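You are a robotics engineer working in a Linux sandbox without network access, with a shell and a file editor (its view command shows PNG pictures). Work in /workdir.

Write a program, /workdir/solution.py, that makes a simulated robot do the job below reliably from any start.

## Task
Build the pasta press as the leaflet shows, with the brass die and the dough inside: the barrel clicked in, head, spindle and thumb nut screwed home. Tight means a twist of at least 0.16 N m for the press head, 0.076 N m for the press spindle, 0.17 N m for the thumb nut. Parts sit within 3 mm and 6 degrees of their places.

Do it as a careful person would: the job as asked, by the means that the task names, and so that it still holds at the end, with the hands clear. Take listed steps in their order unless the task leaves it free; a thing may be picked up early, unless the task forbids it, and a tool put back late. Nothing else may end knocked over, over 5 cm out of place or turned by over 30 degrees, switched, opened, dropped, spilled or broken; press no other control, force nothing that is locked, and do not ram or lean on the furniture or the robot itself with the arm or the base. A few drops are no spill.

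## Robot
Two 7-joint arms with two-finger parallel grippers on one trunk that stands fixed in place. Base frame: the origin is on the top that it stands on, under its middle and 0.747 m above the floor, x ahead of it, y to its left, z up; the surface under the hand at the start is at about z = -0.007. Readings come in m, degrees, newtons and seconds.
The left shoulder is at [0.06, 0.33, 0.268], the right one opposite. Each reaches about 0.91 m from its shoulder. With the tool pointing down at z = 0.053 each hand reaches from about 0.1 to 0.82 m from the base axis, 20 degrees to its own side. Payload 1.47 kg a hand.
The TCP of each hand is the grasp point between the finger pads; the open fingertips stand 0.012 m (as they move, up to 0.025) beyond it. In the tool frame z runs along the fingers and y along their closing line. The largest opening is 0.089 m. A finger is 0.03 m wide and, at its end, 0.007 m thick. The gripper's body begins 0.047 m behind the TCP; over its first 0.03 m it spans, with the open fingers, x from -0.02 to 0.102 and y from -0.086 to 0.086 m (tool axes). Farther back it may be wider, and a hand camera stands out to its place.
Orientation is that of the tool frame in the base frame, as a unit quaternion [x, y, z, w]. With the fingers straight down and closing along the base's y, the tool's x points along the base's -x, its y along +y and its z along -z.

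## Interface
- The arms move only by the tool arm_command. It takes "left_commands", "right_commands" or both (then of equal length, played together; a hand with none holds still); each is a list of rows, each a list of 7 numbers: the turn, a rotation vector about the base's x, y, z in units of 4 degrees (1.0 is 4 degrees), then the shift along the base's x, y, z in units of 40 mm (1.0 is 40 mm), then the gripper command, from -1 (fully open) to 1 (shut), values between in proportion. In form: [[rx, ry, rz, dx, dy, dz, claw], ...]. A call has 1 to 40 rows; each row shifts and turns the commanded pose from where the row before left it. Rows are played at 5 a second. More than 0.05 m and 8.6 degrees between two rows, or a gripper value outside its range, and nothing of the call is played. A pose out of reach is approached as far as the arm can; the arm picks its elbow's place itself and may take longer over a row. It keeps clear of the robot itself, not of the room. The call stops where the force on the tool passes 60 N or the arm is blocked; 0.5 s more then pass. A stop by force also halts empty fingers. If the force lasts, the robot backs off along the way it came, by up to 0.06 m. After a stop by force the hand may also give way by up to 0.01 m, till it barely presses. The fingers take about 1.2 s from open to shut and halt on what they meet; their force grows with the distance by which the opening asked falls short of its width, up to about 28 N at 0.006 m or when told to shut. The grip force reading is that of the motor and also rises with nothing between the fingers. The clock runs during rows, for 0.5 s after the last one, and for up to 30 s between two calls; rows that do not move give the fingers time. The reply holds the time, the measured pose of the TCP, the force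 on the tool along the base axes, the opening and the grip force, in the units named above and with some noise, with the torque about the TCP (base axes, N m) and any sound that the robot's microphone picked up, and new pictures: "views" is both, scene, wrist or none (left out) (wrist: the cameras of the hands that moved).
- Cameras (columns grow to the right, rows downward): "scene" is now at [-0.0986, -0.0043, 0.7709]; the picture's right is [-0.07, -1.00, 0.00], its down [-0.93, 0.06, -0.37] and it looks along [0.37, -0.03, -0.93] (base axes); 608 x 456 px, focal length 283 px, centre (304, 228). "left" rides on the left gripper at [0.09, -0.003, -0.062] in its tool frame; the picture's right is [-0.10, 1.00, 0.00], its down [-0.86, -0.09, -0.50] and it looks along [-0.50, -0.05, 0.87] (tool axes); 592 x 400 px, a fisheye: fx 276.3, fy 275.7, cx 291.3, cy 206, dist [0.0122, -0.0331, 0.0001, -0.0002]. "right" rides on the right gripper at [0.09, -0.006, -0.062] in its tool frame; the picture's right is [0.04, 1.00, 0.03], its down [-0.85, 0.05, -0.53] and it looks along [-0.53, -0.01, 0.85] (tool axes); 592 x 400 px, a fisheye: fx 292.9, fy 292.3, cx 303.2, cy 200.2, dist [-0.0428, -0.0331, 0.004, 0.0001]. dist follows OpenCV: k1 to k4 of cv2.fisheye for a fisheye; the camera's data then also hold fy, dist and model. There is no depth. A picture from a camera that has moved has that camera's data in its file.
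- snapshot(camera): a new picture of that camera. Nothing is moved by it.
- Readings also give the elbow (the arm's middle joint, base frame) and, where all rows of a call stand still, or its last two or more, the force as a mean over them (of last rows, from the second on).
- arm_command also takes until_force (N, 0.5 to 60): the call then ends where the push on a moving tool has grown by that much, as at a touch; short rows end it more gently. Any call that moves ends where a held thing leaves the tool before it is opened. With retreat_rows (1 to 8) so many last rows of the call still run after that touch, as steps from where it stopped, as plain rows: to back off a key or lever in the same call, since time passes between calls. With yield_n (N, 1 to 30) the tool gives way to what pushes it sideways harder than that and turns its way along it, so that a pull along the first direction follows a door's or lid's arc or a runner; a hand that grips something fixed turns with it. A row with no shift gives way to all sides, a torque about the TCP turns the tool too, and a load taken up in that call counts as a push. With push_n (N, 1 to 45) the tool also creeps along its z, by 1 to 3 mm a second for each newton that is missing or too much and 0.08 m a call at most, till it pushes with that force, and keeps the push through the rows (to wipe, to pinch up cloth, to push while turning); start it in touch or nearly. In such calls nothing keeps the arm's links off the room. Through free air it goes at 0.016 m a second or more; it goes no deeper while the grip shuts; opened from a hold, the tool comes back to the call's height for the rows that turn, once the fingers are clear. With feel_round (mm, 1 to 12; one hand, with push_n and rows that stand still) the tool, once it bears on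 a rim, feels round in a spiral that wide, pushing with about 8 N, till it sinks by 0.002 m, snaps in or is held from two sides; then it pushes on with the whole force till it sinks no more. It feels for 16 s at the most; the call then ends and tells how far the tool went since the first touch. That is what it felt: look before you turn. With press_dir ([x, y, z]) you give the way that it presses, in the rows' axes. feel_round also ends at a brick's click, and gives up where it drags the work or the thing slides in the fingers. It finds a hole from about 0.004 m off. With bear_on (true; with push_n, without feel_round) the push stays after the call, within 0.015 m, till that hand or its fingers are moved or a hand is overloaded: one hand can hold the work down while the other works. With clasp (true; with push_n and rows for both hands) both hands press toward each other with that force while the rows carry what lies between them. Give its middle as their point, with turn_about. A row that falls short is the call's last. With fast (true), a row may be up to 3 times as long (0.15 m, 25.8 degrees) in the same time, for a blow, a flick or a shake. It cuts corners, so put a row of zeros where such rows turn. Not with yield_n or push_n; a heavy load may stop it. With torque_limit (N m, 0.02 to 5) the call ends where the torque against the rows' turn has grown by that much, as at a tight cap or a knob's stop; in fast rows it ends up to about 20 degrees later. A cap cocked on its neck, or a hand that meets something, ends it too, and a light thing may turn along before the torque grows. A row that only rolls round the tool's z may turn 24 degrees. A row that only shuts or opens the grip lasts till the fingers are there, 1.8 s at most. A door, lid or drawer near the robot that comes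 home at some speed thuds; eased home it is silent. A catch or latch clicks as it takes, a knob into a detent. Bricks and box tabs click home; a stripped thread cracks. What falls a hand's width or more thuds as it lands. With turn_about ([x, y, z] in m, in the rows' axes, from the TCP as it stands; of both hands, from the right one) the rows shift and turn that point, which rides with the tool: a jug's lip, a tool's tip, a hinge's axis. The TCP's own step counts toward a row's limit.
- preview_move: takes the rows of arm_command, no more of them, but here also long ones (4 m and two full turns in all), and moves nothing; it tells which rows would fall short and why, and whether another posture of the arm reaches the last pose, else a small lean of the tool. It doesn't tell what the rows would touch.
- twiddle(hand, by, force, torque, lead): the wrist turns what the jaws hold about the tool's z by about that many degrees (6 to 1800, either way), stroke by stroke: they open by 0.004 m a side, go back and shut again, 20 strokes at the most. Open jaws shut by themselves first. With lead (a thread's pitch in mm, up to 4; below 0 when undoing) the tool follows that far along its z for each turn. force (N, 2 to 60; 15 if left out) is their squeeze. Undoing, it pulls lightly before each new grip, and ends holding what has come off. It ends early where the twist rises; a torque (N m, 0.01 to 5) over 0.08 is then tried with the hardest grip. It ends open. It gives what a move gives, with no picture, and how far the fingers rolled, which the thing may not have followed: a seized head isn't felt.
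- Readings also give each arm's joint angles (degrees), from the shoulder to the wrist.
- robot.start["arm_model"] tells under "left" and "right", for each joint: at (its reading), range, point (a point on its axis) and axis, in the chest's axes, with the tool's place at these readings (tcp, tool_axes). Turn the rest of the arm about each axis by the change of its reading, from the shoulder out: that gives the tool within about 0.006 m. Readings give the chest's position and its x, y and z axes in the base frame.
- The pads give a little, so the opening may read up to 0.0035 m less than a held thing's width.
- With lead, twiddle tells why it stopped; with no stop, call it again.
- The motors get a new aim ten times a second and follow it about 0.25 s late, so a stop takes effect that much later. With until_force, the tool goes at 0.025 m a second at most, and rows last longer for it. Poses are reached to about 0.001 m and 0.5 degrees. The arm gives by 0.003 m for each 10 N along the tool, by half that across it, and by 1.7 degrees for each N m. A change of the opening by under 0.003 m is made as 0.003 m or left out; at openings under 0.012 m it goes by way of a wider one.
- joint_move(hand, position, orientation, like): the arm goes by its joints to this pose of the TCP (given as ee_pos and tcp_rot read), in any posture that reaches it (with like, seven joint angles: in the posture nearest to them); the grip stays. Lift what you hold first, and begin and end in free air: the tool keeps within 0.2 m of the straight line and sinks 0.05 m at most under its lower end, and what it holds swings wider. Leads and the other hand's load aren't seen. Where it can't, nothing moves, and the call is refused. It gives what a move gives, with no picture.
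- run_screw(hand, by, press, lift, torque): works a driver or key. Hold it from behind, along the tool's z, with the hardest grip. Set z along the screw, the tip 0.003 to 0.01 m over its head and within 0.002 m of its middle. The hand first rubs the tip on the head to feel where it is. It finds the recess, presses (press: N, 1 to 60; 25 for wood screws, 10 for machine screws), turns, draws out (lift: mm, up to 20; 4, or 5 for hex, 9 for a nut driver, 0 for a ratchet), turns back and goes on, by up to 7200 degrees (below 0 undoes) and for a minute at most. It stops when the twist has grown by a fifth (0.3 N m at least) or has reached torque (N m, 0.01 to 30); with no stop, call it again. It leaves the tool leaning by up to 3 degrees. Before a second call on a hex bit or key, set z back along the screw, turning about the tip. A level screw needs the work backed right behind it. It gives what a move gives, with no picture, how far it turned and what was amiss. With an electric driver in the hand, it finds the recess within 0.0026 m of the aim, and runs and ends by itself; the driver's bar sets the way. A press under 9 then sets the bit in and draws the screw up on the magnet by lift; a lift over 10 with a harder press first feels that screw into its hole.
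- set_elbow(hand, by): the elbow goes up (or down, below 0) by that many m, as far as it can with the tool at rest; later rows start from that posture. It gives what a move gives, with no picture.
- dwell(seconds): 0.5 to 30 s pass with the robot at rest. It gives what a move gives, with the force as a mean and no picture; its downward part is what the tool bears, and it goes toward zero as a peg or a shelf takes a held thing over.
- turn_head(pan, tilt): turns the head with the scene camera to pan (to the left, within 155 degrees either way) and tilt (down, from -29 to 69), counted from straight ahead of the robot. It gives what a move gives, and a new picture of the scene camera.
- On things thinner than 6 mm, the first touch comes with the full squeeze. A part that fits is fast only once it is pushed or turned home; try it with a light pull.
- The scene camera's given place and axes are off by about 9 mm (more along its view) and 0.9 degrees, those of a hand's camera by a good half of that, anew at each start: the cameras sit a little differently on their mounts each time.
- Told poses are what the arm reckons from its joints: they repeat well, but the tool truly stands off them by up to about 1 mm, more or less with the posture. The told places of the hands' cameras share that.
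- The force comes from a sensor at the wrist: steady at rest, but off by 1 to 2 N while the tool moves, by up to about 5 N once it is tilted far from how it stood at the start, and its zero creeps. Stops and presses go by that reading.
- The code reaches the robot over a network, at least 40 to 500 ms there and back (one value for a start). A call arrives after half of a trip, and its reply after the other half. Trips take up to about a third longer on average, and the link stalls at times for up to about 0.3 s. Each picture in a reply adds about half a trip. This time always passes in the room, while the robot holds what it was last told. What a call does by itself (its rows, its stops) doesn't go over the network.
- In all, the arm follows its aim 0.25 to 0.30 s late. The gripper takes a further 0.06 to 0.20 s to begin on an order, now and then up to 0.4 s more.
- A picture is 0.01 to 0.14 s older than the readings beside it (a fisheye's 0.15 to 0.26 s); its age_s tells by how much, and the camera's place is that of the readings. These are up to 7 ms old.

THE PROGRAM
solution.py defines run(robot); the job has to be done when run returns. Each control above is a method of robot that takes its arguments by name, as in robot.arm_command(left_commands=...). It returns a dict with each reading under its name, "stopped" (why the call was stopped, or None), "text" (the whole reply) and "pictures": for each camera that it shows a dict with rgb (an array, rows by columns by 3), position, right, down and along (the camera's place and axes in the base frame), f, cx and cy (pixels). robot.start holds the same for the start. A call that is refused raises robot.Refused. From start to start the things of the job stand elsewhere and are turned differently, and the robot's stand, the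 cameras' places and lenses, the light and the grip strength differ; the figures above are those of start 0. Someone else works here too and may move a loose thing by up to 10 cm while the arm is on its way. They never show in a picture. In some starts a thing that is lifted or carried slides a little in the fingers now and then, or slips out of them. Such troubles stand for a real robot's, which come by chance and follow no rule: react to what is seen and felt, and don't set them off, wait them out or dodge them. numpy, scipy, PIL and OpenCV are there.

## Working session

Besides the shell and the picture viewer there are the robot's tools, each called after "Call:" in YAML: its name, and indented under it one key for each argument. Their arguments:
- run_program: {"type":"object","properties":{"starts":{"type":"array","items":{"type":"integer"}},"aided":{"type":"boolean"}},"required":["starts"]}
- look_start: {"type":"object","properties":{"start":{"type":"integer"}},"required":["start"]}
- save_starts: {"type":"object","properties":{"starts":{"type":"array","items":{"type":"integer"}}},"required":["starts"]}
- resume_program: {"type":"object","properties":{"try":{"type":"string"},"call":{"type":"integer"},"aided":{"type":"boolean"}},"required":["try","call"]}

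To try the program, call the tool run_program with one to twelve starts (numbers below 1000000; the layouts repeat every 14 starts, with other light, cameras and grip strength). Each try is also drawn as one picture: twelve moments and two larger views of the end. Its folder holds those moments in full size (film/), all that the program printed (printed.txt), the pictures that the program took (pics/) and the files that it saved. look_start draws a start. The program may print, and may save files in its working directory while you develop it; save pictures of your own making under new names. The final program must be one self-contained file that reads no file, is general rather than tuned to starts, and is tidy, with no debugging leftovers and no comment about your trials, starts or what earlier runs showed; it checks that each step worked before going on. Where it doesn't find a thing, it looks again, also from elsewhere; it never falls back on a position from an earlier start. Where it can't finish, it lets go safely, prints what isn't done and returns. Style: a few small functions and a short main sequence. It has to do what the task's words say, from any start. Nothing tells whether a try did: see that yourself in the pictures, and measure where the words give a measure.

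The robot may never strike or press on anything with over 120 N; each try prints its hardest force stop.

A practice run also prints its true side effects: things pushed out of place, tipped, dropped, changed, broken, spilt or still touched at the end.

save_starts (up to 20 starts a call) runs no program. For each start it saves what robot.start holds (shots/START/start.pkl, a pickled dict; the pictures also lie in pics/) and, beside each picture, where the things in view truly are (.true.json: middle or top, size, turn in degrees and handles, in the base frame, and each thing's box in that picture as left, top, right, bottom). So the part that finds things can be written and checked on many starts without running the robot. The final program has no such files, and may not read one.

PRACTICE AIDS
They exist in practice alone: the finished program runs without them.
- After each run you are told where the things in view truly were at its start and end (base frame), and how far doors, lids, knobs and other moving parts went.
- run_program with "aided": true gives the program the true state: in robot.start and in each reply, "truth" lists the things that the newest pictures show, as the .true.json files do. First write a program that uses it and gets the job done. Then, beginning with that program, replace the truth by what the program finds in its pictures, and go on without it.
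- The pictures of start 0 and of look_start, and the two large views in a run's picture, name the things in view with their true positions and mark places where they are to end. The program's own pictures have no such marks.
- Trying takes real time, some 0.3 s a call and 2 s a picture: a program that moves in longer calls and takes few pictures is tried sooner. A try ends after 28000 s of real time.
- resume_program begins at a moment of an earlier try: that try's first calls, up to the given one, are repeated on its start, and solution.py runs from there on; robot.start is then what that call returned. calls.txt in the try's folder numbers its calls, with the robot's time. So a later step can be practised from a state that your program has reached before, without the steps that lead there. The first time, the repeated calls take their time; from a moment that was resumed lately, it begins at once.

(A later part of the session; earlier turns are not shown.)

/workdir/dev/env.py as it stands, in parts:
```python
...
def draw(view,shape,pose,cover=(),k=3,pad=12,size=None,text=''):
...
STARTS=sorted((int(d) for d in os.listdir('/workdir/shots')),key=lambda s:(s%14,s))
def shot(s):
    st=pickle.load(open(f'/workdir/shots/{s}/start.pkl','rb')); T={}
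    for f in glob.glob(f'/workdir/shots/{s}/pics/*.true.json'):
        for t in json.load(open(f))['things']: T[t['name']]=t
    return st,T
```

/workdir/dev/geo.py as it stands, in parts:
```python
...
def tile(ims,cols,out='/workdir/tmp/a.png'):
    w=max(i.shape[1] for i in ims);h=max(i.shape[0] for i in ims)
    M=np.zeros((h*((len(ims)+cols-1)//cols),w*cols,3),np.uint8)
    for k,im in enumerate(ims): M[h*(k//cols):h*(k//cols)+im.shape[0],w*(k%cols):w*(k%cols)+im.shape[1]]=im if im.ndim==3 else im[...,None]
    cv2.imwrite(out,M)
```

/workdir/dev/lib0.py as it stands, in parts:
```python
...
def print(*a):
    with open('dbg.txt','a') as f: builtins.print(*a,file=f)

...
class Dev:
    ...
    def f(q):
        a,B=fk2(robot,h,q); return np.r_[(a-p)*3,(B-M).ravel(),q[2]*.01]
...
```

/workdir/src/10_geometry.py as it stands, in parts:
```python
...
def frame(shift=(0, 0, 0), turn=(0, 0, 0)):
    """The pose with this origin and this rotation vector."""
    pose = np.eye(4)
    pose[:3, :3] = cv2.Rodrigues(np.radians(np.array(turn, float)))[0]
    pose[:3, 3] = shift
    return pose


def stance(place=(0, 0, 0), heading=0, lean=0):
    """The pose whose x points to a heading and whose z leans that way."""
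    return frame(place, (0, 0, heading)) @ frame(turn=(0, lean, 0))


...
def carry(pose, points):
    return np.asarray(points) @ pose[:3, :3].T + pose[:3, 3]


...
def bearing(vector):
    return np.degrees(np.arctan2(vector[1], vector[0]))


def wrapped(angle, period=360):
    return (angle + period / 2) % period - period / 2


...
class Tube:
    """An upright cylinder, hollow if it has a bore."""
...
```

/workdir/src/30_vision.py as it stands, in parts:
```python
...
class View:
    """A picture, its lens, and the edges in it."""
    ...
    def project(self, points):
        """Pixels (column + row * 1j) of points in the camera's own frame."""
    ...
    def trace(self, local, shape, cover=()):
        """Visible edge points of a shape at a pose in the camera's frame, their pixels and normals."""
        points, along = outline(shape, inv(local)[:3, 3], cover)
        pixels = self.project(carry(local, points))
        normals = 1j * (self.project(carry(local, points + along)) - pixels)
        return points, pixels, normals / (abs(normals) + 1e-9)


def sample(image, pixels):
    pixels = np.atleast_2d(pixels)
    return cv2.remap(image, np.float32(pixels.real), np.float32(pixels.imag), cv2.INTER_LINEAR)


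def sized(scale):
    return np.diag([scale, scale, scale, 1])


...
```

View /workdir/tmp/a.png

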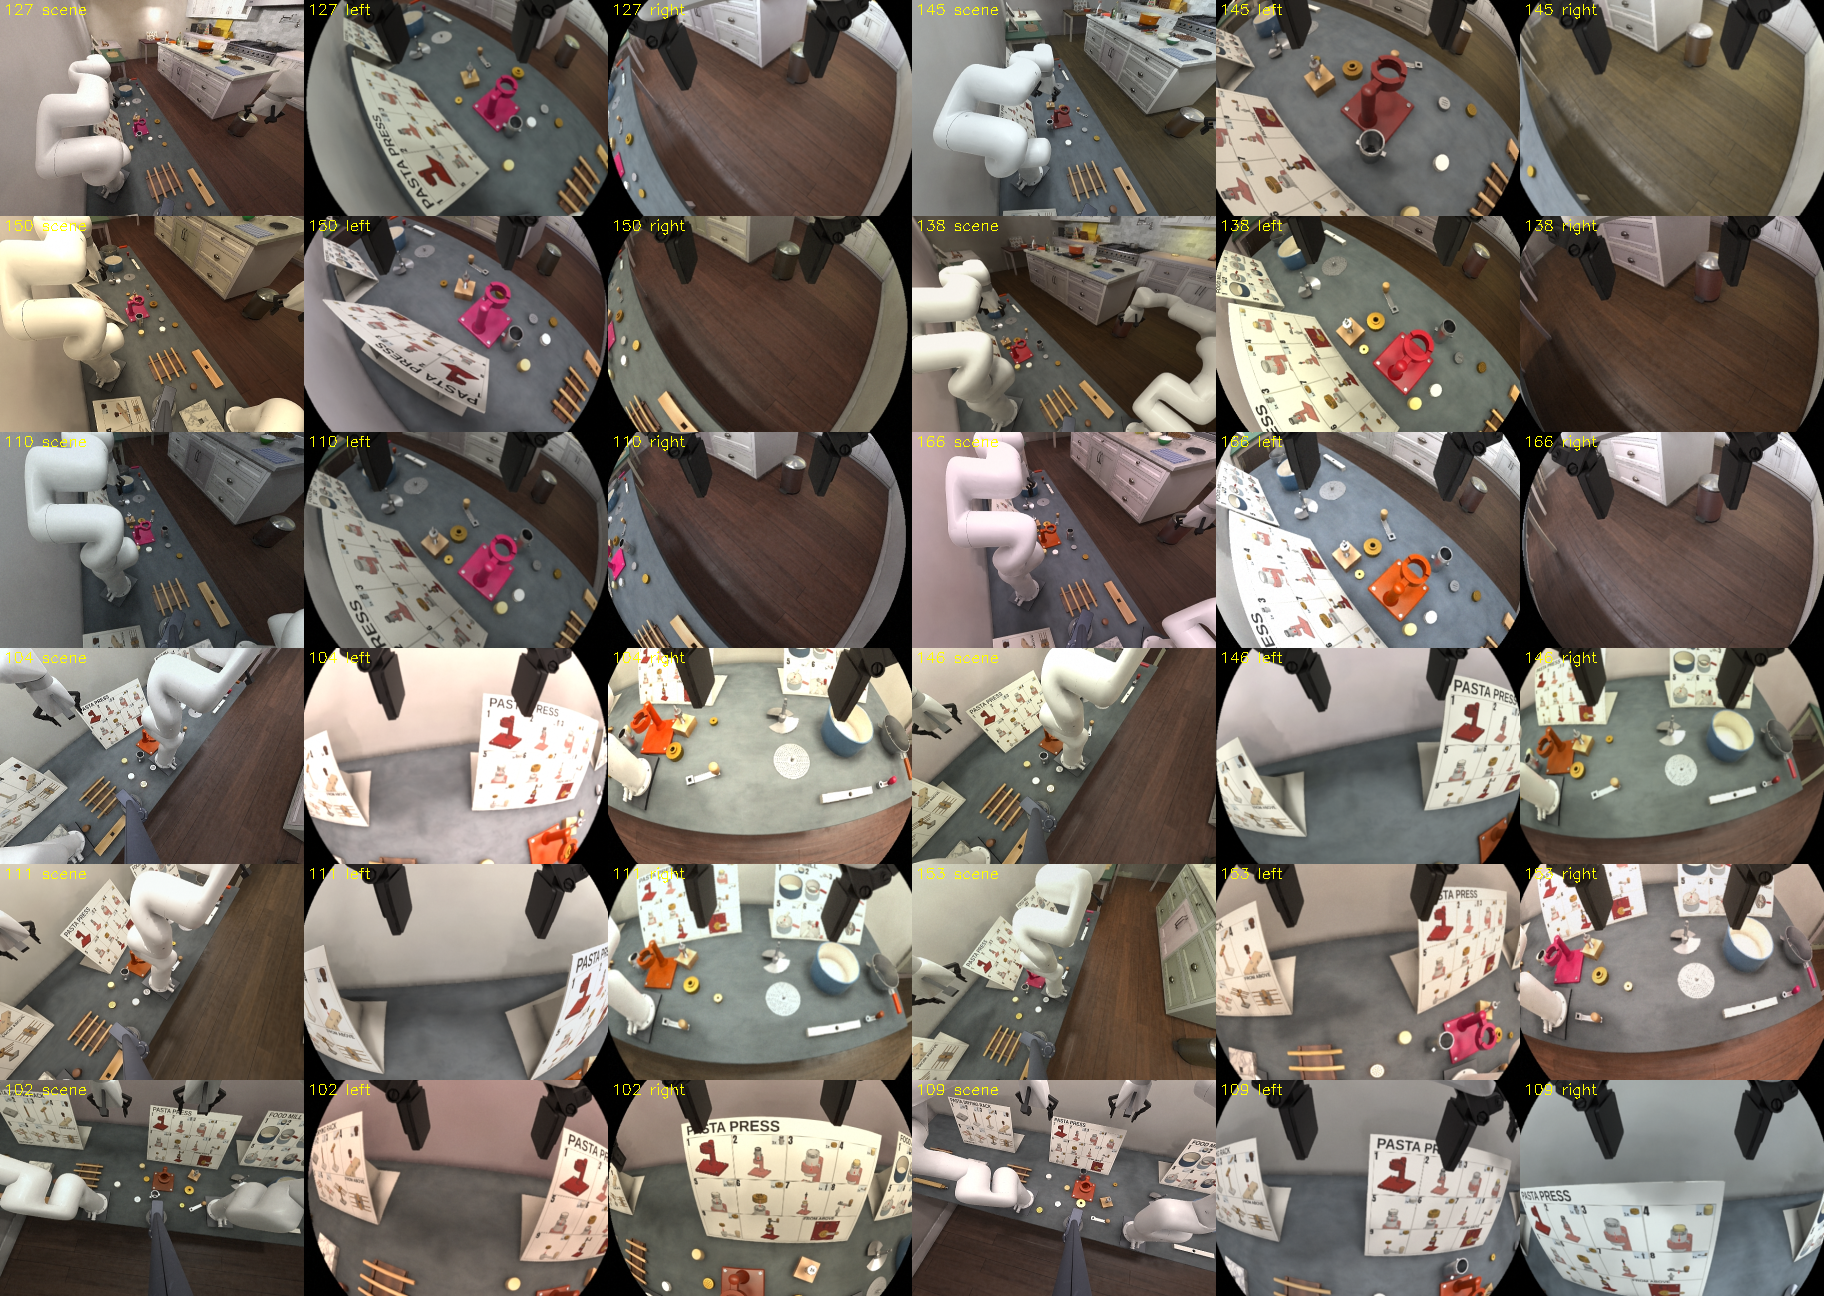

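```bash
cd /workdir && cat > tmp/t5.py <<'EOF'
exec(open('/workdir/dev/env.py').read())
L=pickle.load(open('/workdir/runs/004_start8/log.pkl','rb')); cal=pickle.load(open('/workdir/tmp/cal8.pkl','rb'))
M=[Tube(4.9,14.9,15.1,0,20+x*51.85,y*51.85) for x in(-1,1) for y in(-1,1)]+[Tube(33.7,100.1,124.8,22.85)]
REST=[Box(-44,84,64,0,10),Tube(13,11,120,0,58),Box(30,58,10,100,120)]
h='right'
fix,P=cal[h]; mount=frame(fix[:3]*1000,np.degrees(fix[3:]))
pose=stance((190.8,-41.5,-5.5),-6.5)@sized(1.044)
tile([draw(View(L[i]['pictures'][h],mount),M+REST,pose,size=450,text=str(i)) for i in (1,2,3,5,7,8,10,11)],4)
EOF
python3 tmp/t5.py
```

```text
(no output)
```

View /workdir/tmp/a.png

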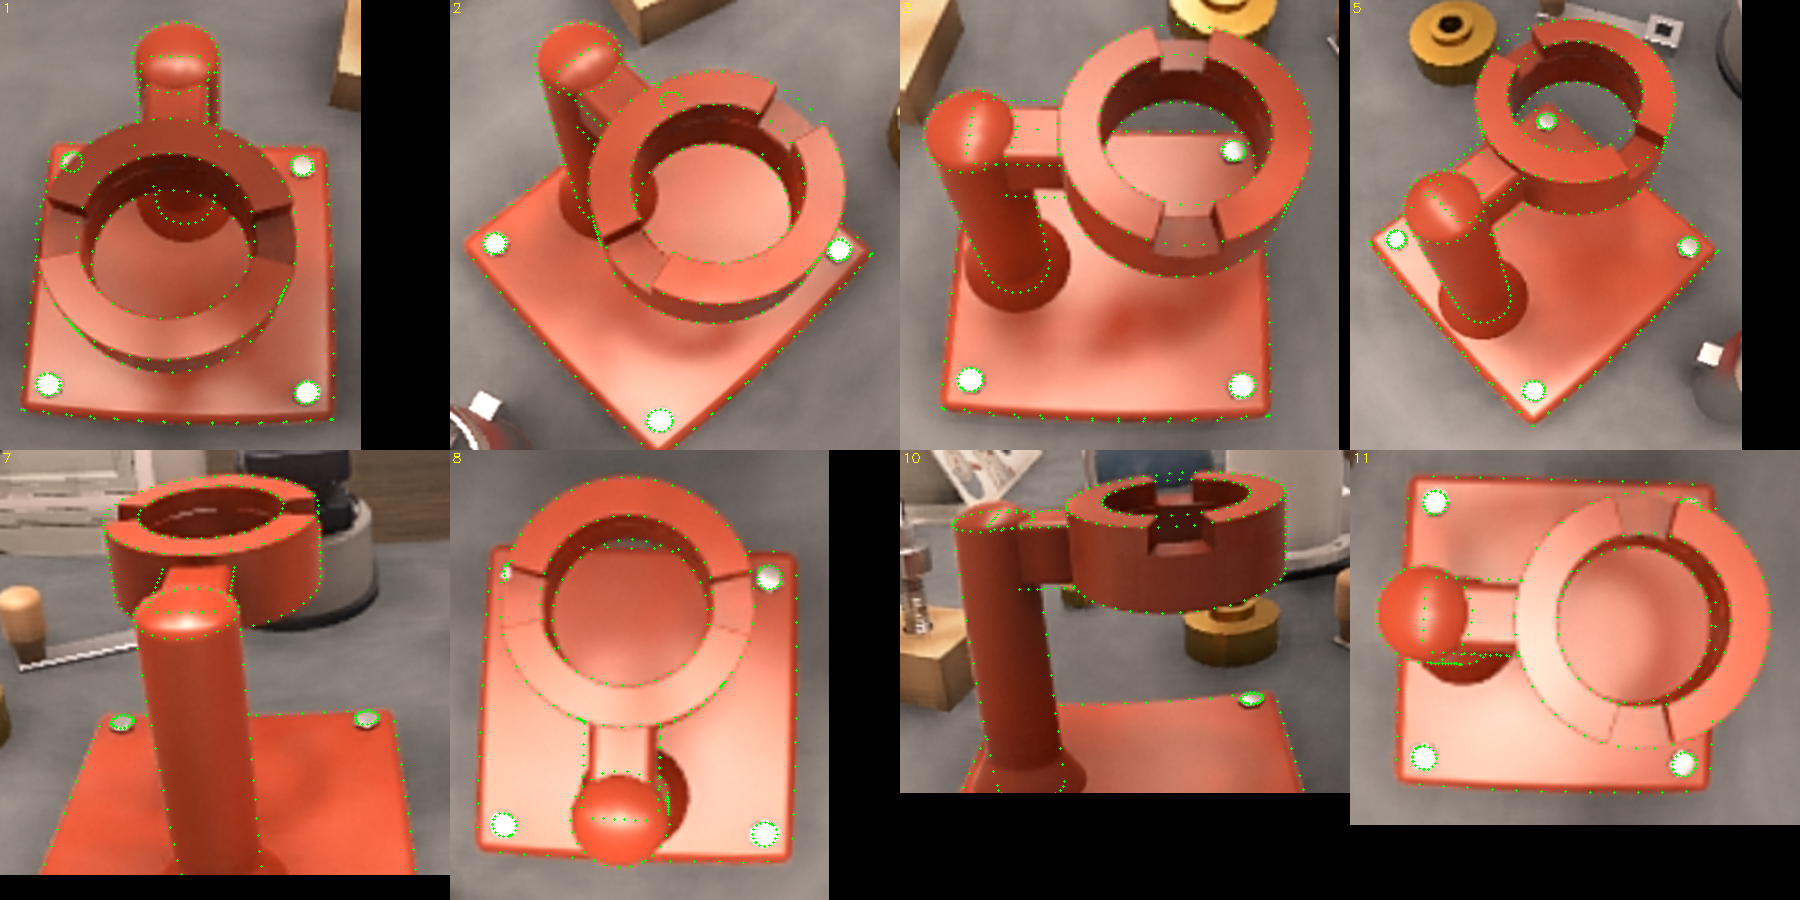

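```bash
cd /workdir && cat > src/20_models.py <<'EOF'
# ---------------------------------------------------------------- the press

@dataclass(eq=False)
class Kind:
    """What a thing looks like when it stands upright on the bench, at its nominal size."""
    name: str
    shape: list
    red: tuple = (-1, 1)      # range of red against green on its top
    yellow: tuple = (-1, 1)   # range of green against blue on its top
    period: int = 0           # the turn after which it looks the same; 0 if it is round


RING = Tube(33.7, 100.1, 124.8, 22.85)
BOLTS = [Tube(4.9, 14.9, 15.1, 0, 20 + x, y) for x, y in product((-51.85, 51.85), repeat=2)]
CASTING = [Box(-44, 84, 64, 0, 10), Tube(13, 10, 120, 0, 58), Box(30, 50, 9, 102, 120)]
STAND = Kind('stand', [RING, *BOLTS, *CASTING], red=(0.3, 1), period=360)


EOF
cat > src/40_search.py <<'EOF'
def likeness(kind, shape, pose, shifts, views):
    """How well the views show this shape, in the kind's colour, at each shift from the pose."""
    face = shape[0]
    around = np.exp(1j * np.arange(12)) * (0.7 * face.radius + 0.3 * face.bore)
    spots = np.c_[around.real, around.imag, np.full(12, face.top)]
    total, weight = np.zeros(len(shifts)), 1000 ** -2
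    for view in views:
        local = inv(view.pose) @ pose
        if not sample(view.rgb, view.project(carry(local, spots))).any():
            continue
        points, _, normals = view.trace(local, shape)
        pixels = view.project(np.float32(carry(local, np.r_[spots, points])
                                         + (shifts @ view.pose[:3, :3])[:, None]))
        grains = sample(view.grains, pixels[:, 12:]).view(np.complex64)[..., 0]
        r, g, b = sample(view.rgb, pixels[:, :12]).T + 10
        red, yellow = (r - g) / (r + g), (g - b) / (g + b)
        off = abs(red - red.clip(*kind.red)) + abs(yellow - yellow.clip(*kind.yellow))
        near = norm(local[:3, 3]) ** -2
        total += near * ((grains @ normals ** -2).real / len(points) - 2 * off.mean(0))
        weight += near
    return total / weight


def lattice(reach, step):
    marks = np.arange(step / 2 - reach, reach, step)
    return np.array(list(product(marks, marks, [0])))


EOF
cat > tmp/t6.py <<'EOF'
exec(open('/workdir/dev/env.py').read())
ims=[]
for s in map(int,sys.argv[1:]):
    st,T=shot(s); views=[View(p) for p in st['pictures'].values()]
    t=time.time()
    M=np.zeros((12*20,22*20)); sh=lattice(40,4)
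    for i in range(12):
        for j in range(22):
            M[i*20:i*20+20,j*20:j*20+20]=likeness(STAND,[RING],frame((40+80*i,-840+80*j,0)),sh,views).reshape(20,20)
    i,j=np.unravel_index(M.argmax(),M.shape); print(s,s%14,2+4*i,-878+4*j,M.max(),time.time()-t)
    im=np.uint8(np.clip((M[::-1,::-1]+.6)*255,0,255)).copy(); cv2.putText(im,str(s),(3,14),0,.5,255,1); ims.append(im)
tile(ims,4)
EOF
python3 tmp/t6.py 127 145 150 138 110 166 104 146 111 153 102 109
```

```text
127 1 490 358 0.2991781387226488 1.3103609085083008
145 5 498 390 0.3315904674296749 1.1609244346618652
150 10 530 366 0.4668493569543295 1.4297568798065186
138 12 450 386 0.46957762932567115 1.0893056392669678
110 12 450 394 0.2648720015831136 1.416172981262207
166 12 450 394 0.4539779319918847 1.0869879722595215
104 6 194 -354 0.24622121844001346 1.2946364879608154
146 6 2 322 0.0 1.1843881607055664
111 13 202 -362 0.26899258244413515 1.2121217250823975
153 13 202 -354 0.18188242600973553 1.227987289428711
102 4 158 -10 0.026050994358415278 1.479306936264038
109 11 158 22 0.11515702110993888 1.3176324367523193
```

View /workdir/tmp/a.png

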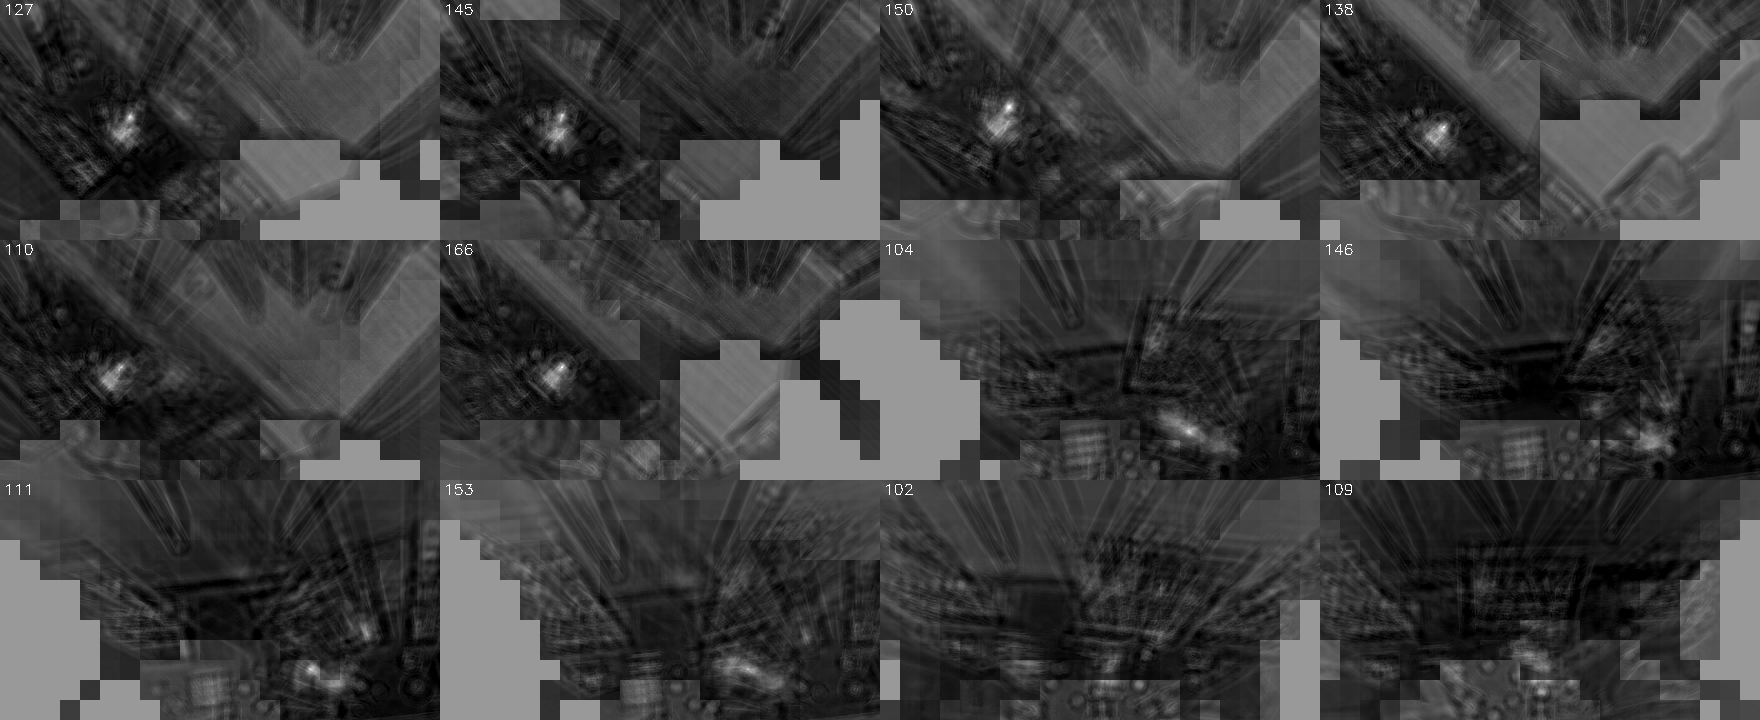

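```bash
cd /workdir && cat > src/40_search.py <<'EOF'
def likeness(kind, shape, pose, shifts, views):
    """How well the views show this shape, in the kind's colour, at each shift from the pose."""
    face = shape[0]
    around = np.exp(1j * np.arange(12)) * (0.7 * face.radius + 0.3 * face.bore)
    spots = np.c_[around.real, around.imag, np.full(12, face.top)]
    total, weight = np.zeros(len(shifts)), 1000 ** -2
    for view in views:
        local = inv(view.pose) @ pose
        moves = (shifts @ view.pose[:3, :3])[:, None]
        r, g, b = sample(view.rgb, view.project(carry(local, spots) + moves)).T + 10
        near = (r + g + b > 70).mean(0) / norm(local[:3, 3]) ** 2
        if near.any():
            points, _, normals = view.trace(local, shape)
            grains = sample(view.grains, view.project(np.float32(carry(local, points) + moves)))
            edges = (grains.view(np.complex64)[..., 0] @ normals ** -2).real / len(points)
            red, yellow = (r - g) / (r + g), (g - b) / (g + b)
            off = abs(red - red.clip(*kind.red)) + abs(yellow - yellow.clip(*kind.yellow))
            total += near * edges * np.exp(-(off / 0.1) ** 2).mean(0)
            weight += near
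    return total / weight


def lattice(reach, step):
    marks = np.arange(step / 2 - reach, reach, step)
    return np.array(list(product(marks, marks, [0])))


def ranked(kind, shape, poses, shifts, views):
    """Each pose at its best shift, with its score; the best come first."""
    scores = [likeness(kind, shape, pose, shifts, views) for pose in poses]
    found = [(score.max(), frame(shifts[score.argmax()]) @ pose) for score, pose in zip(scores, poses)]
    return sorted(found, key=lambda entry: -entry[0])


def search(kind, views, centre, reach):
    """The likeliest poses of a thing round a centre: first by its round core, then by all of it."""
    core = [solid for solid in kind.shape if isinstance(solid, Tube) and not solid.x]
    tiles = [frame(shift) @ centre for shift in lattice(reach, 60)]
    found = []
    for _, pose in ranked(kind, core, tiles, lattice(30, 3), views)[:4]:
        turns = [pose @ stance(heading=turn) for turn in range(0, kind.period or 1, 6)]
        found += ranked(kind, kind.shape, turns, lattice(7, 2), views)[:1]
    return sorted(found, key=lambda entry: -entry[0])


EOF
cat > tmp/t6.py <<'EOF'
exec(open('/workdir/dev/env.py').read())
from multiprocessing import Pool
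cv2.setNumThreads(1)
def one(s):
    st,T=shot(s); views=[View(p) for p in st['pictures'].values()]
    t=time.time()
    F=search(STAND,views,frame((450,0,-5)),750)
    return f'{s%14:2d} {s:3d} '+' | '.join('%.2f %4d %4d %4d'%(sc,*p[:2,3],bearing(p[:,0])) for sc,p in F)+' %.1f'%(time.time()-t)
with Pool(2) as P:
    for l in P.imap(one,STARTS): print(l)
EOF
OMP_NUM_THREADS=1 python3 tmp/t6.py
```

```text
 0   0 0.26  206  -38   -5 | 0.18  204  -29   -5 | 0.07  598   91   72 | 0.06  211   43  -66 6.8
 0  14 0.12  205  -31    0 | 0.12  213  -28    0 | 0.09  155    2 -114 | 0.07  159  -54   84 4.9
 0  28 0.16  212  -27   -5 | 0.16  212  -26   -5 | 0.08  158   13 -114 | 0.07  151  -43  108 5.9
 0 112 0.21  205  -16    0 | 0.14  200  -27    6 | 0.07  151  -37   78 | 0.06  156   19 -120 4.5
 0 126 0.25  214  -31    0 | 0.25  214  -30    0 | 0.07  147    4 -120 | 0.07  254   11  -72 5.9
 1   1 0.18  493  349  138 | 0.10  441  344  -48 | 0.09  417  371  -96 | 0.06  251  541   29 5.1
 1 113 0.24  496  349  132 | 0.14  420  378    0 | 0.13  415  387   -5 | 0.12  426  372    6 5.0
 1 127 0.24  496  358  132 | 0.13  417  388    0 | 0.13  416  388    0 | 0.10  439  358  -23 5.4
 1 141 0.26  496  348  132 | 0.13  441  347  -18 | 0.13  415  377    0 | 0.08  426  402   29 5.4
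 1 155 0.22  499  346  132 | 0.11  439  373  -72 | 0.07  451  394  -96 | 0.04 1146  707  -48 5.6
 1 169 0.24  496  355  132 | 0.11  426  401  144 | 0.10  438  383  -23 | 0.09  414  396   -5 5.3
 2   2 0.17  210  -21    0 | 0.13  212  -25    0 | 0.08  148  -51   36 | 0.07  157    8  -48 5.1
 2 100 0.09  201  -22    0 | 0.09  212  -25    0 | 0.07  143   17 -120 | 0.07  144  -39   78 5.9
 2 114 0.21  196  -32   -5 | 0.21  199  -34   -5 | 0.07  147  -60   78 | 0.06  148   -1 -120 4.2
 2 128 0.21  203  -33  -12 | 0.21  202  -32  -12 | 0.11  145   -1 -120 | 0.07  139  -59   72 4.2
 3   3 0.26  190  -26   -5 | 0.21  193  -25   -5 | 0.17  184  -30    0 | 0.09  227   85 -102 4.2
 3 101 0.25  192  -20    0 | 0.14  196  -27    6 | 0.13  184  -14   -5 | 0.05  148  -34   78 4.2
 3 115 0.27  181  -25   -5 | 0.27  181  -25   -5 | 0.27  182  -25   -5 | 0.26  182  -24   -5 5.4
 3 129 0.29  182  -18    0 | 0.28  183  -16   -5 | 0.18  187  -27    6 | 0.06  137  -37   42 4.2
 4   4 0.11  204  -28    0 | 0.11  204  -27    0 | 0.07  243  -51   90 | 0.05  238   31  -78 6.7
 4 102 0.12  200  -34    0 | 0.12  201  -34    0 | 0.06  166  -11 -102 | 0.06  247  -64 -149 5.7
 4 116 0.20  205  -20    0 | 0.17  202  -28    0 | 0.10  158  -38   78 | 0.10  165   -2  -84 5.1
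 4 130 0.18  186  -20   -5 | 0.18  175  -21   -5 | 0.16  178  -28    0 | 0.15  177  -28    0 4.8
 5   5 0.53  488  389  138 | 0.50  488  390  138 | 0.24  481  389  132 | 0.11  419  376  -84 4.8
 5 103 0.30  488  388  138 | 0.29  488  389  138 | 0.21  484  390  138 | 0.10  417  466  -84 5.0
 5 117 0.29  497  392  138 | 0.29  497  393  138 | 0.12  416  419   12 | 0.08  444  395  -90 4.7
 5 131 0.36  497  397  138 | 0.19  484  400  132 | 0.10  433  387    6 | 0.10  420  391   54 5.0
 5 145 0.26  501  387  132 | 0.25  502  386  132 | 0.11  418  400  -96 | 0.10  429  388  -41 4.9
 5 159 0.30  495  395  138 | 0.30  495  394  138 | 0.12  424  382   59 | 0.12  423  382   59 5.1
 5 173 0.39  488  389  138 | 0.39  488  388  138 | 0.33  484  390  138 | 0.33  484  389  138 5.1
 6   6 0.20  201 -327   12 | 0.19  204 -327    6 | 0.11  184 -364   78 | 0.07  132 -454  -30 5.0
 6 104 0.29  197 -354    6 | 0.09  225 -310  -23 | 0.08  175 -387   78 | 0.08  175 -386   78 6.2
 6 118 0.31  196 -370    6 | 0.09  190 -388   18 | 0.08  182 -397  138 | 0.06  259 -261 -120 5.6
 6 132 0.21  190 -357   12 | 0.19  184 -362    0 | 0.12  205 -332  -78 | 0.06  200 -267  -66 6.5
 6 146 0.24  193 -354    6 | 0.09  184 -373   84 | 0.07  137 -433   59 | 0.07  141 -451  119 4.9
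 6 160 0.28  197 -345    6 | 0.14  196 -334   -5 | 0.08  180 -370   84 | 0.07  135 -452  119 6.7
 6 174 0.30  194 -356    6 | 0.08  184 -375   59 | 0.08  185 -389  132 | 0.06  162 -396  168 5.7
 7   7 0.27  195  -25    0 | 0.26  196  -25    0 | 0.10  262  -24 -167 | 0.10  140    8 -114 5.8
 7 105 0.17  204  -20    0 | 0.13  210  -25    6 | 0.09  256  -25 -167 | 0.03  394 -103  -90 6.6
 7 119 0.13  201  -25    0 | 0.13  200  -21    0 | 0.09  151    4 -114 | 0.08  268  -18  174 6.4
 7 133 0.29  203  -21    0 | 0.25  205  -27    6 | 0.07  244   19  -90 | 0.07  204   49  -12 5.4
 8   8 0.36  198  -34   -5 | 0.36  198  -35   -5 | 0.12  204   44  -30 | 0.05  604  164  102 5.8
 8  22 0.22  178  -37   -5 | 0.17  181  -38   -5 | 0.10  229  -34  156 | 0.06  135   -3 -114 5.2
 8  36 0.25  188  -53  -12 | 0.23  184  -52  -12 | 0.15  190  -34  -12 | 0.06  134   -2  -90 5.0
 8 106 0.29  190  -44   -5 | 0.14  189  -34  -12 | 0.13  182  -43  -12 | 0.08  141   -8 -120 4.2
 8 120 0.17  200  -44  -12 | 0.12  222   34 -149 | 0.12  222   34 -149 | 0.06  142  -66  162 4.9
 8 134 0.23  196  -37   -5 | 0.20  193  -34   -5 | 0.09  270   77  156 | 0.06  271   97  126 4.5
 9   9 0.28  216   -6    0 | 0.07  253    0  174 | 0.07  153  -34   78 | 0.05  147   13    0 5.4
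 9 107 0.20  199  -13    0 | 0.08  150  -34   78 | 0.08  147   17 -114 | 0.07  201  -25    6 5.0
 9 121 0.23  205  -16    0 | 0.10  241   32 -102 | 0.10  242   33 -102 | 0.07  151    7 -114 5.2
 9 135 0.13  167   14 -114 | 0.11  217  -16    0 | 0.09  166  -40   72 | 0.09  253  -17  174 5.2
10  10 0.28  526  357  138 | 0.13  425  419  -12 | 0.11  535  349  162 | 0.06 1170  682   48 4.8
10 108 0.20  527  347  132 | 0.17  535  340  150 | 0.15  432  403   -5 | 0.11  538  334  156 5.2
10 122 0.26  532  358  138 | 0.18  535  355  138 | 0.11  443  362  -66 | 0.08 1145  675 -131 4.9
10 136 0.29  531  362  138 | 0.22  535  363  138 | 0.13  448  359   48 | 0.06 1156  703   42 5.2
10 150 0.34  530  364  132 | 0.27  535  367  138 | 0.13  430  414   66 | 0.10  470  369   -5 5.4
10 164 0.20  531  350  132 | 0.20  539  352  138 | 0.12  422  412  -30 | 0.11  417  417  -23 5.2
10 178 0.23  530  349  126 | 0.18  535  348  126 | 0.10  454  358  -48 | 0.07 1098  643   48 5.3
11  11 0.30  211  -18    6 | 0.13  214  -25   12 | 0.10  154   11 -108 | 0.05  109  -18  -72 3.5
11 109 0.18  215   -7    0 | 0.10  160   24 -108 | 0.06  257   52 -108 | 0.05  116  -10 -149 4.3
11 123 0.26  214   -9    6 | 0.10  254  139  156 | 0.08  165   22 -114 | 0.05  116   -7 -167 4.5
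11 137 0.16  205    7    6 | 0.11  251   49  -36 | 0.08  157   24  -78 | 0.08  154   38 -114 4.3
12  12 0.26  447  382  138 | 0.16  441  395  144 | 0.12  397  419  180 | 0.05 1026  652   54 5.2
12 110 0.40  452  395  138 | 0.39  452  394  138 | 0.12  373  440   42 | 0.09  396  464 -120 5.7
12 124 0.41  446  391  138 | 0.39  446  392  138 | 0.12  355  427    0 | 0.12  355  427    0 5.2
12 138 0.43  451  384  138 | 0.43  451  385  138 | 0.11  406  437  102 | 0.08  410  447 -120 4.7
12 152 0.42  445  391  138 | 0.42  445  390  138 | 0.10  371  440   36 | 0.09  390  464  -90 6.1
12 166 0.44  451  391  138 | 0.44  450  392  138 | 0.11  401  457  119 | 0.09  379  431   54 4.7
12 180 0.45  443  389  138 | 0.45  443  390  138 | 0.13  391  449   -5 | 0.12  396  446  -12 4.8
12 194 0.39  455  386  138 | 0.36  454  387  138 | 0.12  412  434   96 | 0.08  412  445   72 5.2
13  13 0.32  203 -350    6 | 0.06  166 -391   54 | 0.06  343 -580  -72 | 0.06  177 -386  132 4.8
13 111 0.25  203 -358    6 | 0.08  348 -586    6 | 0.07  137 -438  -84 | 0.05  365 -571  108 4.9
13 125 0.29  206 -358    6 | 0.10  144 -469 -156 | 0.06  196 -391   72 | 0.06  168 -398   54 4.9
13 139 0.25  209 -344    6 | 0.10  205 -331   12 | 0.07  247 -296   72 | 0.07  336 -592    6 6.1
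13 153 0.26  204 -356    6 | 0.10  211 -304 -114 | 0.07  244 -302  180 | 0.06  337 -585    6 5.8
13 167 0.31  185 -367    6 | 0.18  184 -373   12 | 0.11  128 -472 -156 | 0.08  179 -388   18 4.9
13 181 0.23  197 -360    6 | 0.07  368 -569   42 | 0.07  371 -568   36 | 0.06  351 -581    0 5.9
13 195 0.36  199 -350    6 | 0.09  223 -298  -54 | 0.07  241 -298  174 | 0.05  376 -563   36 6.3
```

```bash
cd /workdir && cat > tmp/t6.py <<'EOF'
exec(open('/workdir/dev/env.py').read())
from multiprocessing import Pool
cv2.setNumThreads(1)
def one(s):
    st,T=shot(s); views=[View(p) for p in st['pictures'].values()]
    t=time.time()
    F=search(STAND,views,frame((450,0,-5)),750)
    F=sorted(sum([search(STAND,[v],F[0][1],90) for v in views],[]),key=lambda e:-e[0])
    F=[F[0]]+[f for f in F if abs(wrapped(bearing(f[1][:,0])-bearing(F[0][1][:,0])))>25][:1]
    return f'{s%14:2d} {s:3d} '+' | '.join('%.2f %4d %4d %4d'%(sc,*p[:2,3],bearing(p[:,0])) for sc,p in F[:1])+' (%.2f)'%F[-1][0]
with Pool(2) as P:
    R=list(P.imap(one,STARTS))
for i in range(0,len(R),3): print('    '.join(R[i:i+3]))
EOF
OMP_NUM_THREADS=1 python3 tmp/t6.py
```

```text
 0   0 0.31  200  -37   -5 (0.10)     0  14 0.18  219  -25   -5 (0.09)     0  28 0.19  213  -26   -5 (0.14)
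 0 112 0.21  205  -16    0 (0.06)     0 126 0.28  214  -31    0 (0.11)     1   1 0.21  495  351  138 (0.12)
 1 113 0.26  498  349  132 (0.18)     1 127 0.24  495  360  138 (0.16)     1 141 0.29  497  349  132 (0.15)
 1 155 0.25  501  347  132 (0.16)     1 169 0.27  497  357  132 (0.12)     2   2 0.20  209  -24   -5 (0.13)
 2 100 0.24  192  -19   -5 (0.11)     2 114 0.22  199  -34   -5 (0.06)     2 128 0.21  200  -41    0 (0.11)
 3   3 0.25  191  -26   -5 (0.05)     3 101 0.25  191  -20    0 (0.08)     3 115 0.30  177  -28   -5 (0.16)
 3 129 0.28  182  -17   -5 (0.07)     4   4 0.17  213  -27    0 (0.13)     4 102 0.16  201  -35    0 (0.10)
 4 116 0.19  206  -22    0 (0.10)     4 130 0.18  187  -20   -5 (0.08)     5   5 0.56  488  390  138 (0.14)
 5 103 0.36  488  389  138 (0.11)     5 117 0.31  497  393  138 (0.15)     5 131 0.40  497  398  138 (0.12)
 5 145 0.29  501  387  132 (0.11)     5 159 0.28  496  395  138 (0.13)     5 173 0.43  488  390  138 (0.16)
 6   6 0.25  201 -328   12 (0.14)     6 104 0.38  198 -355    6 (0.16)     6 118 0.42  196 -371    6 (0.11)
 6 132 0.29  184 -362    0 (0.13)     6 146 0.32  193 -355    6 (0.11)     6 160 0.35  198 -344    6 (0.11)
 6 174 0.37  195 -358    6 (0.11)     7   7 0.27  195  -25    0 (0.14)     7 105 0.23  226  -34    0 (0.14)
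 7 119 0.20  212  -28    6 (0.15)     7 133 0.29  209  -22   -5 (0.12)     8   8 0.43  197  -34   -5 (0.12)
 8  22 0.23  183  -38   -5 (0.15)     8  36 0.36  182  -34   -6 (0.13)     8 106 0.29  190  -44   -5 (0.08)
 8 120 0.23  205  -52   -6 (0.18)     8 134 0.22  198  -39   -5 (0.07)     9   9 0.44  216   -7    0 (0.13)
 9 107 0.35  199  -14    0 (0.12)     9 121 0.32  205  -17    0 (0.14)     9 135 0.25  220  -17    0 (0.14)
10  10 0.31  523  358  131 (0.11)    10 108 0.24  527  348  132 (0.17)    10 122 0.32  532  360  138 (0.13)
10 136 0.28  528  357  131 (0.14)    10 150 0.33  531  365  132 (0.14)    10 164 0.25  532  350  132 (0.10)
10 178 0.26  531  350  126 (0.12)    11  11 0.29  211  -17    6 (0.09)    11 109 0.31  217   -7    0 (0.10)
11 123 0.27  215   -8    6 (0.08)    11 137 0.26  206    7    6 (0.12)    12  12 0.27  446  381  138 (0.16)
12 110 0.48  451  396  138 (0.14)    12 124 0.46  446  392  138 (0.14)    12 138 0.48  451  385  138 (0.13)
12 152 0.51  447  390  138 (0.12)    12 166 0.50  451  392  138 (0.11)    12 180 0.52  445  390  138 (0.12)
12 194 0.43  455  387  138 (0.26)    13  13 0.41  203 -351    6 (0.11)    13 111 0.34  205 -359    6 (0.10)
13 125 0.38  206 -359    6 (0.09)    13 139 0.46  208 -344    6 (0.16)    13 153 0.44  205 -356    6 (0.17)
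13 167 0.39  185 -366    6 (0.10)    13 181 0.41  199 -361    6 (0.13)    13 195 0.43  200 -350    6 (0.14)
```

```bash
cd /workdir && cat > tmp/t7.py <<'EOF'
exec(open('/workdir/dev/env.py').read())
RG={1:(497,352,134),5:(493,391,137),10:(529,356,133),12:(449,389,138)}
for s in STARTS:
    if s%14 not in RG: continue
    st,T=shot(s); x,y,a=RG[s%14]; P=inv(stance((x,y,0),135))
    m=st['arm_model']['left']; pt=np.array(m['point'])*1000+[0,0,268]; ax=np.array(m['axis'])
    print(s%14,s,np.round(m['at']),'sh',carry(P,pt[0])[0].round(),'el',carry(P,pt[3]).round(),'hous',carry(P,pt[3]+120*ax[3]).round(), 'j2ax',carry(P,pt[1]+100*ax[1])[0].round())
EOF
python3 tmp/t7.py
```

```text
1 1 [-42. -34.  20. 126.  11.  87. 155.] sh 293.0 el [282. 450. 538.] hous [393. 409. 561.] j2ax 393.0
1 113 [-59. -33.  27. 126.  14.  84. 143.] sh 293.0 el [242. 434. 540.] hous [357. 415. 569.] j2ax 391.0
1 127 [-55. -34.  18. 120.  10.  93. 141.] sh 293.0 el [256. 444. 538.] hous [374. 432. 560.] j2ax 392.0
1 141 [-43. -35.  16. 125.   9.  89. 150.] sh 293.0 el [285. 451. 537.] hous [399. 419. 556.] j2ax 393.0
1 155 [-61. -25.  34. 113.  14.  88. 150.] sh 293.0 el [243. 396. 552.] hous [355. 364. 581.] j2ax 390.0
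1 169 [-57. -24.  18. 117.   7.  86. 140.] sh 293.0 el [263. 391. 556.] hous [381. 380. 572.] j2ax 391.0
5 5 [-51. -38.  30. 133.  19.  82. 151.] sh 263.0 el [222. 492. 526.] hous [330. 456. 563.] j2ax 363.0
5 103 [-30. -20.  -4. 109.  -1.  91. 146.] sh 263.0 el [281. 398. 561.] hous [398. 375. 558.] j2ax 360.0
5 117 [-61. -27.  27. 129.  12.  76. 141.] sh 263.0 el [216. 429. 551.] hous [332. 411. 575.] j2ax 359.0
5 131 [-35. -35.  17. 133.  10.  81. 158.] sh 263.0 el [270. 479. 536.] hous [378. 431. 556.] j2ax 362.0
5 145 [-38. -31.  15. 132.   8.  78. 154.] sh 263.0 el [263. 456. 546.] hous [374. 414. 562.] j2ax 362.0
5 159 [-40. -36.  19. 129.  11.  86. 155.] sh 263.0 el [259. 484. 534.] hous [369. 442. 557.] j2ax 363.0
5 173 [-34. -33.   2. 119.   1.  94. 148.] sh 263.0 el [284. 464. 542.] hous [401. 437. 544.] j2ax 361.0
10 10 [-44. -18.  12. 118.   4.  79. 147.] sh 313.0 el [304. 391. 563.] hous [420. 365. 570.] j2ax 413.0
10 108 [-52. -22.  24. 120.   9.  80. 149.] sh 313.0 el [284. 412. 558.] hous [399. 380. 576.] j2ax 413.0
10 122 [-100.  -65.   41.  122.   40.  111.  117.] sh 313.0 el [ 91. 465. 429.] hous [170. 519. 500.] j2ax 371.0
10 136 [-47. -34.  25. 127.  14.  84. 153.] sh 313.0 el [287. 474. 538.] hous [396. 435. 566.] j2ax 413.0
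10 150 [-54. -26.  20. 115.   9.  89. 144.] sh 313.0 el [281. 432. 552.] hous [398. 413. 571.] j2ax 412.0
10 164 [-40. -24.   4. 122.   2.  81. 144.] sh 313.0 el [316. 419. 558.] hous [434. 400. 561.] j2ax 413.0
10 178 [-50. -33.  25. 128.  14.  83. 150.] sh 313.0 el [281. 469. 539.] hous [393. 436. 567.] j2ax 413.0
12 12 [-78. -22.  49. 115.  17.  80. 145.] sh 233.0 el [157. 361. 552.] hous [269. 333. 586.] j2ax 317.0
12 110 [-59. -21.  22. 112.   8.  87. 141.] sh 233.0 el [200. 369. 559.] hous [319. 355. 575.] j2ax 330.0
12 124 [-49. -32.  12. 120.   6.  91. 142.] sh 233.0 el [215. 428. 544.] hous [334. 415. 557.] j2ax 333.0
12 138 [-66. -16.  37. 105.  10.  88. 150.] sh 233.0 el [188. 345. 561.] hous [302. 314. 581.] j2ax 327.0
12 152 [-53. -20.  14. 113.   5.  86. 140.] sh 233.0 el [213. 369. 560.] hous [333. 358. 570.] j2ax 332.0
12 166 [-69. -22.  34. 108.  12.  91. 143.] sh 233.0 el [179. 368. 556.] hous [295. 352. 581.] j2ax 325.0
12 180 [-53. -22.  20. 127.   8.  75. 143.] sh 233.0 el [207. 379. 558.] hous [324. 357. 573.] j2ax 332.0
12 194 [-53. -19.  28. 122.   9.  76. 151.] sh 233.0 el [202. 366. 560.] hous [314. 328. 578.] j2ax 332.0
```

Call:
look_start:
  start: 110

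```text
time: 0.0
left_ee_pos: [0.382, 0.526, 0.3726]
left_tcp_rot: [0.002, 1.0, 0.001, 0.001]
left_ft_force: [0.0, 0.0, 0.0]
left_torque: [0.0, 0.0, 0.0]
left_gripper_width: 0.0887
left_finger_force: 0.0
left_joint angles: [-58.8, -20.8, 21.9, 112.2, 7.6, 87.1, 141.2]
left_elbow: [0.046, 0.27, 0.559]
right_ee_pos: [0.4331, -0.3309, 0.3725]
right_tcp_rot: [0.001, 1.0, 0.0, 0.0]
right_ft_force: [0.0, 0.0, 0.0]
right_torque: [0.0, 0.0, 0.0]
right_gripper_width: 0.0887
right_finger_force: 0.0
right_joint angles: [-65.0, -33.2, 45.9, 111.8, 23.2, 92.4, 157.0]
right_elbow: [0.0391, -0.1958, 0.533]
chest position: [-0.0004, 0.0005, 0.2681]
chest axes: [[1.0, 0.001, 0.0], [-0.001, 1.0, 0.0], [0.0, 0.0, 1.0]]
head pan, tilt: [26.9, 53.2]
pictures: runs/025_start110/pics/000_scene.png, runs/025_start110/pics/000_right.png, runs/025_start110/pics/000_left.png
```

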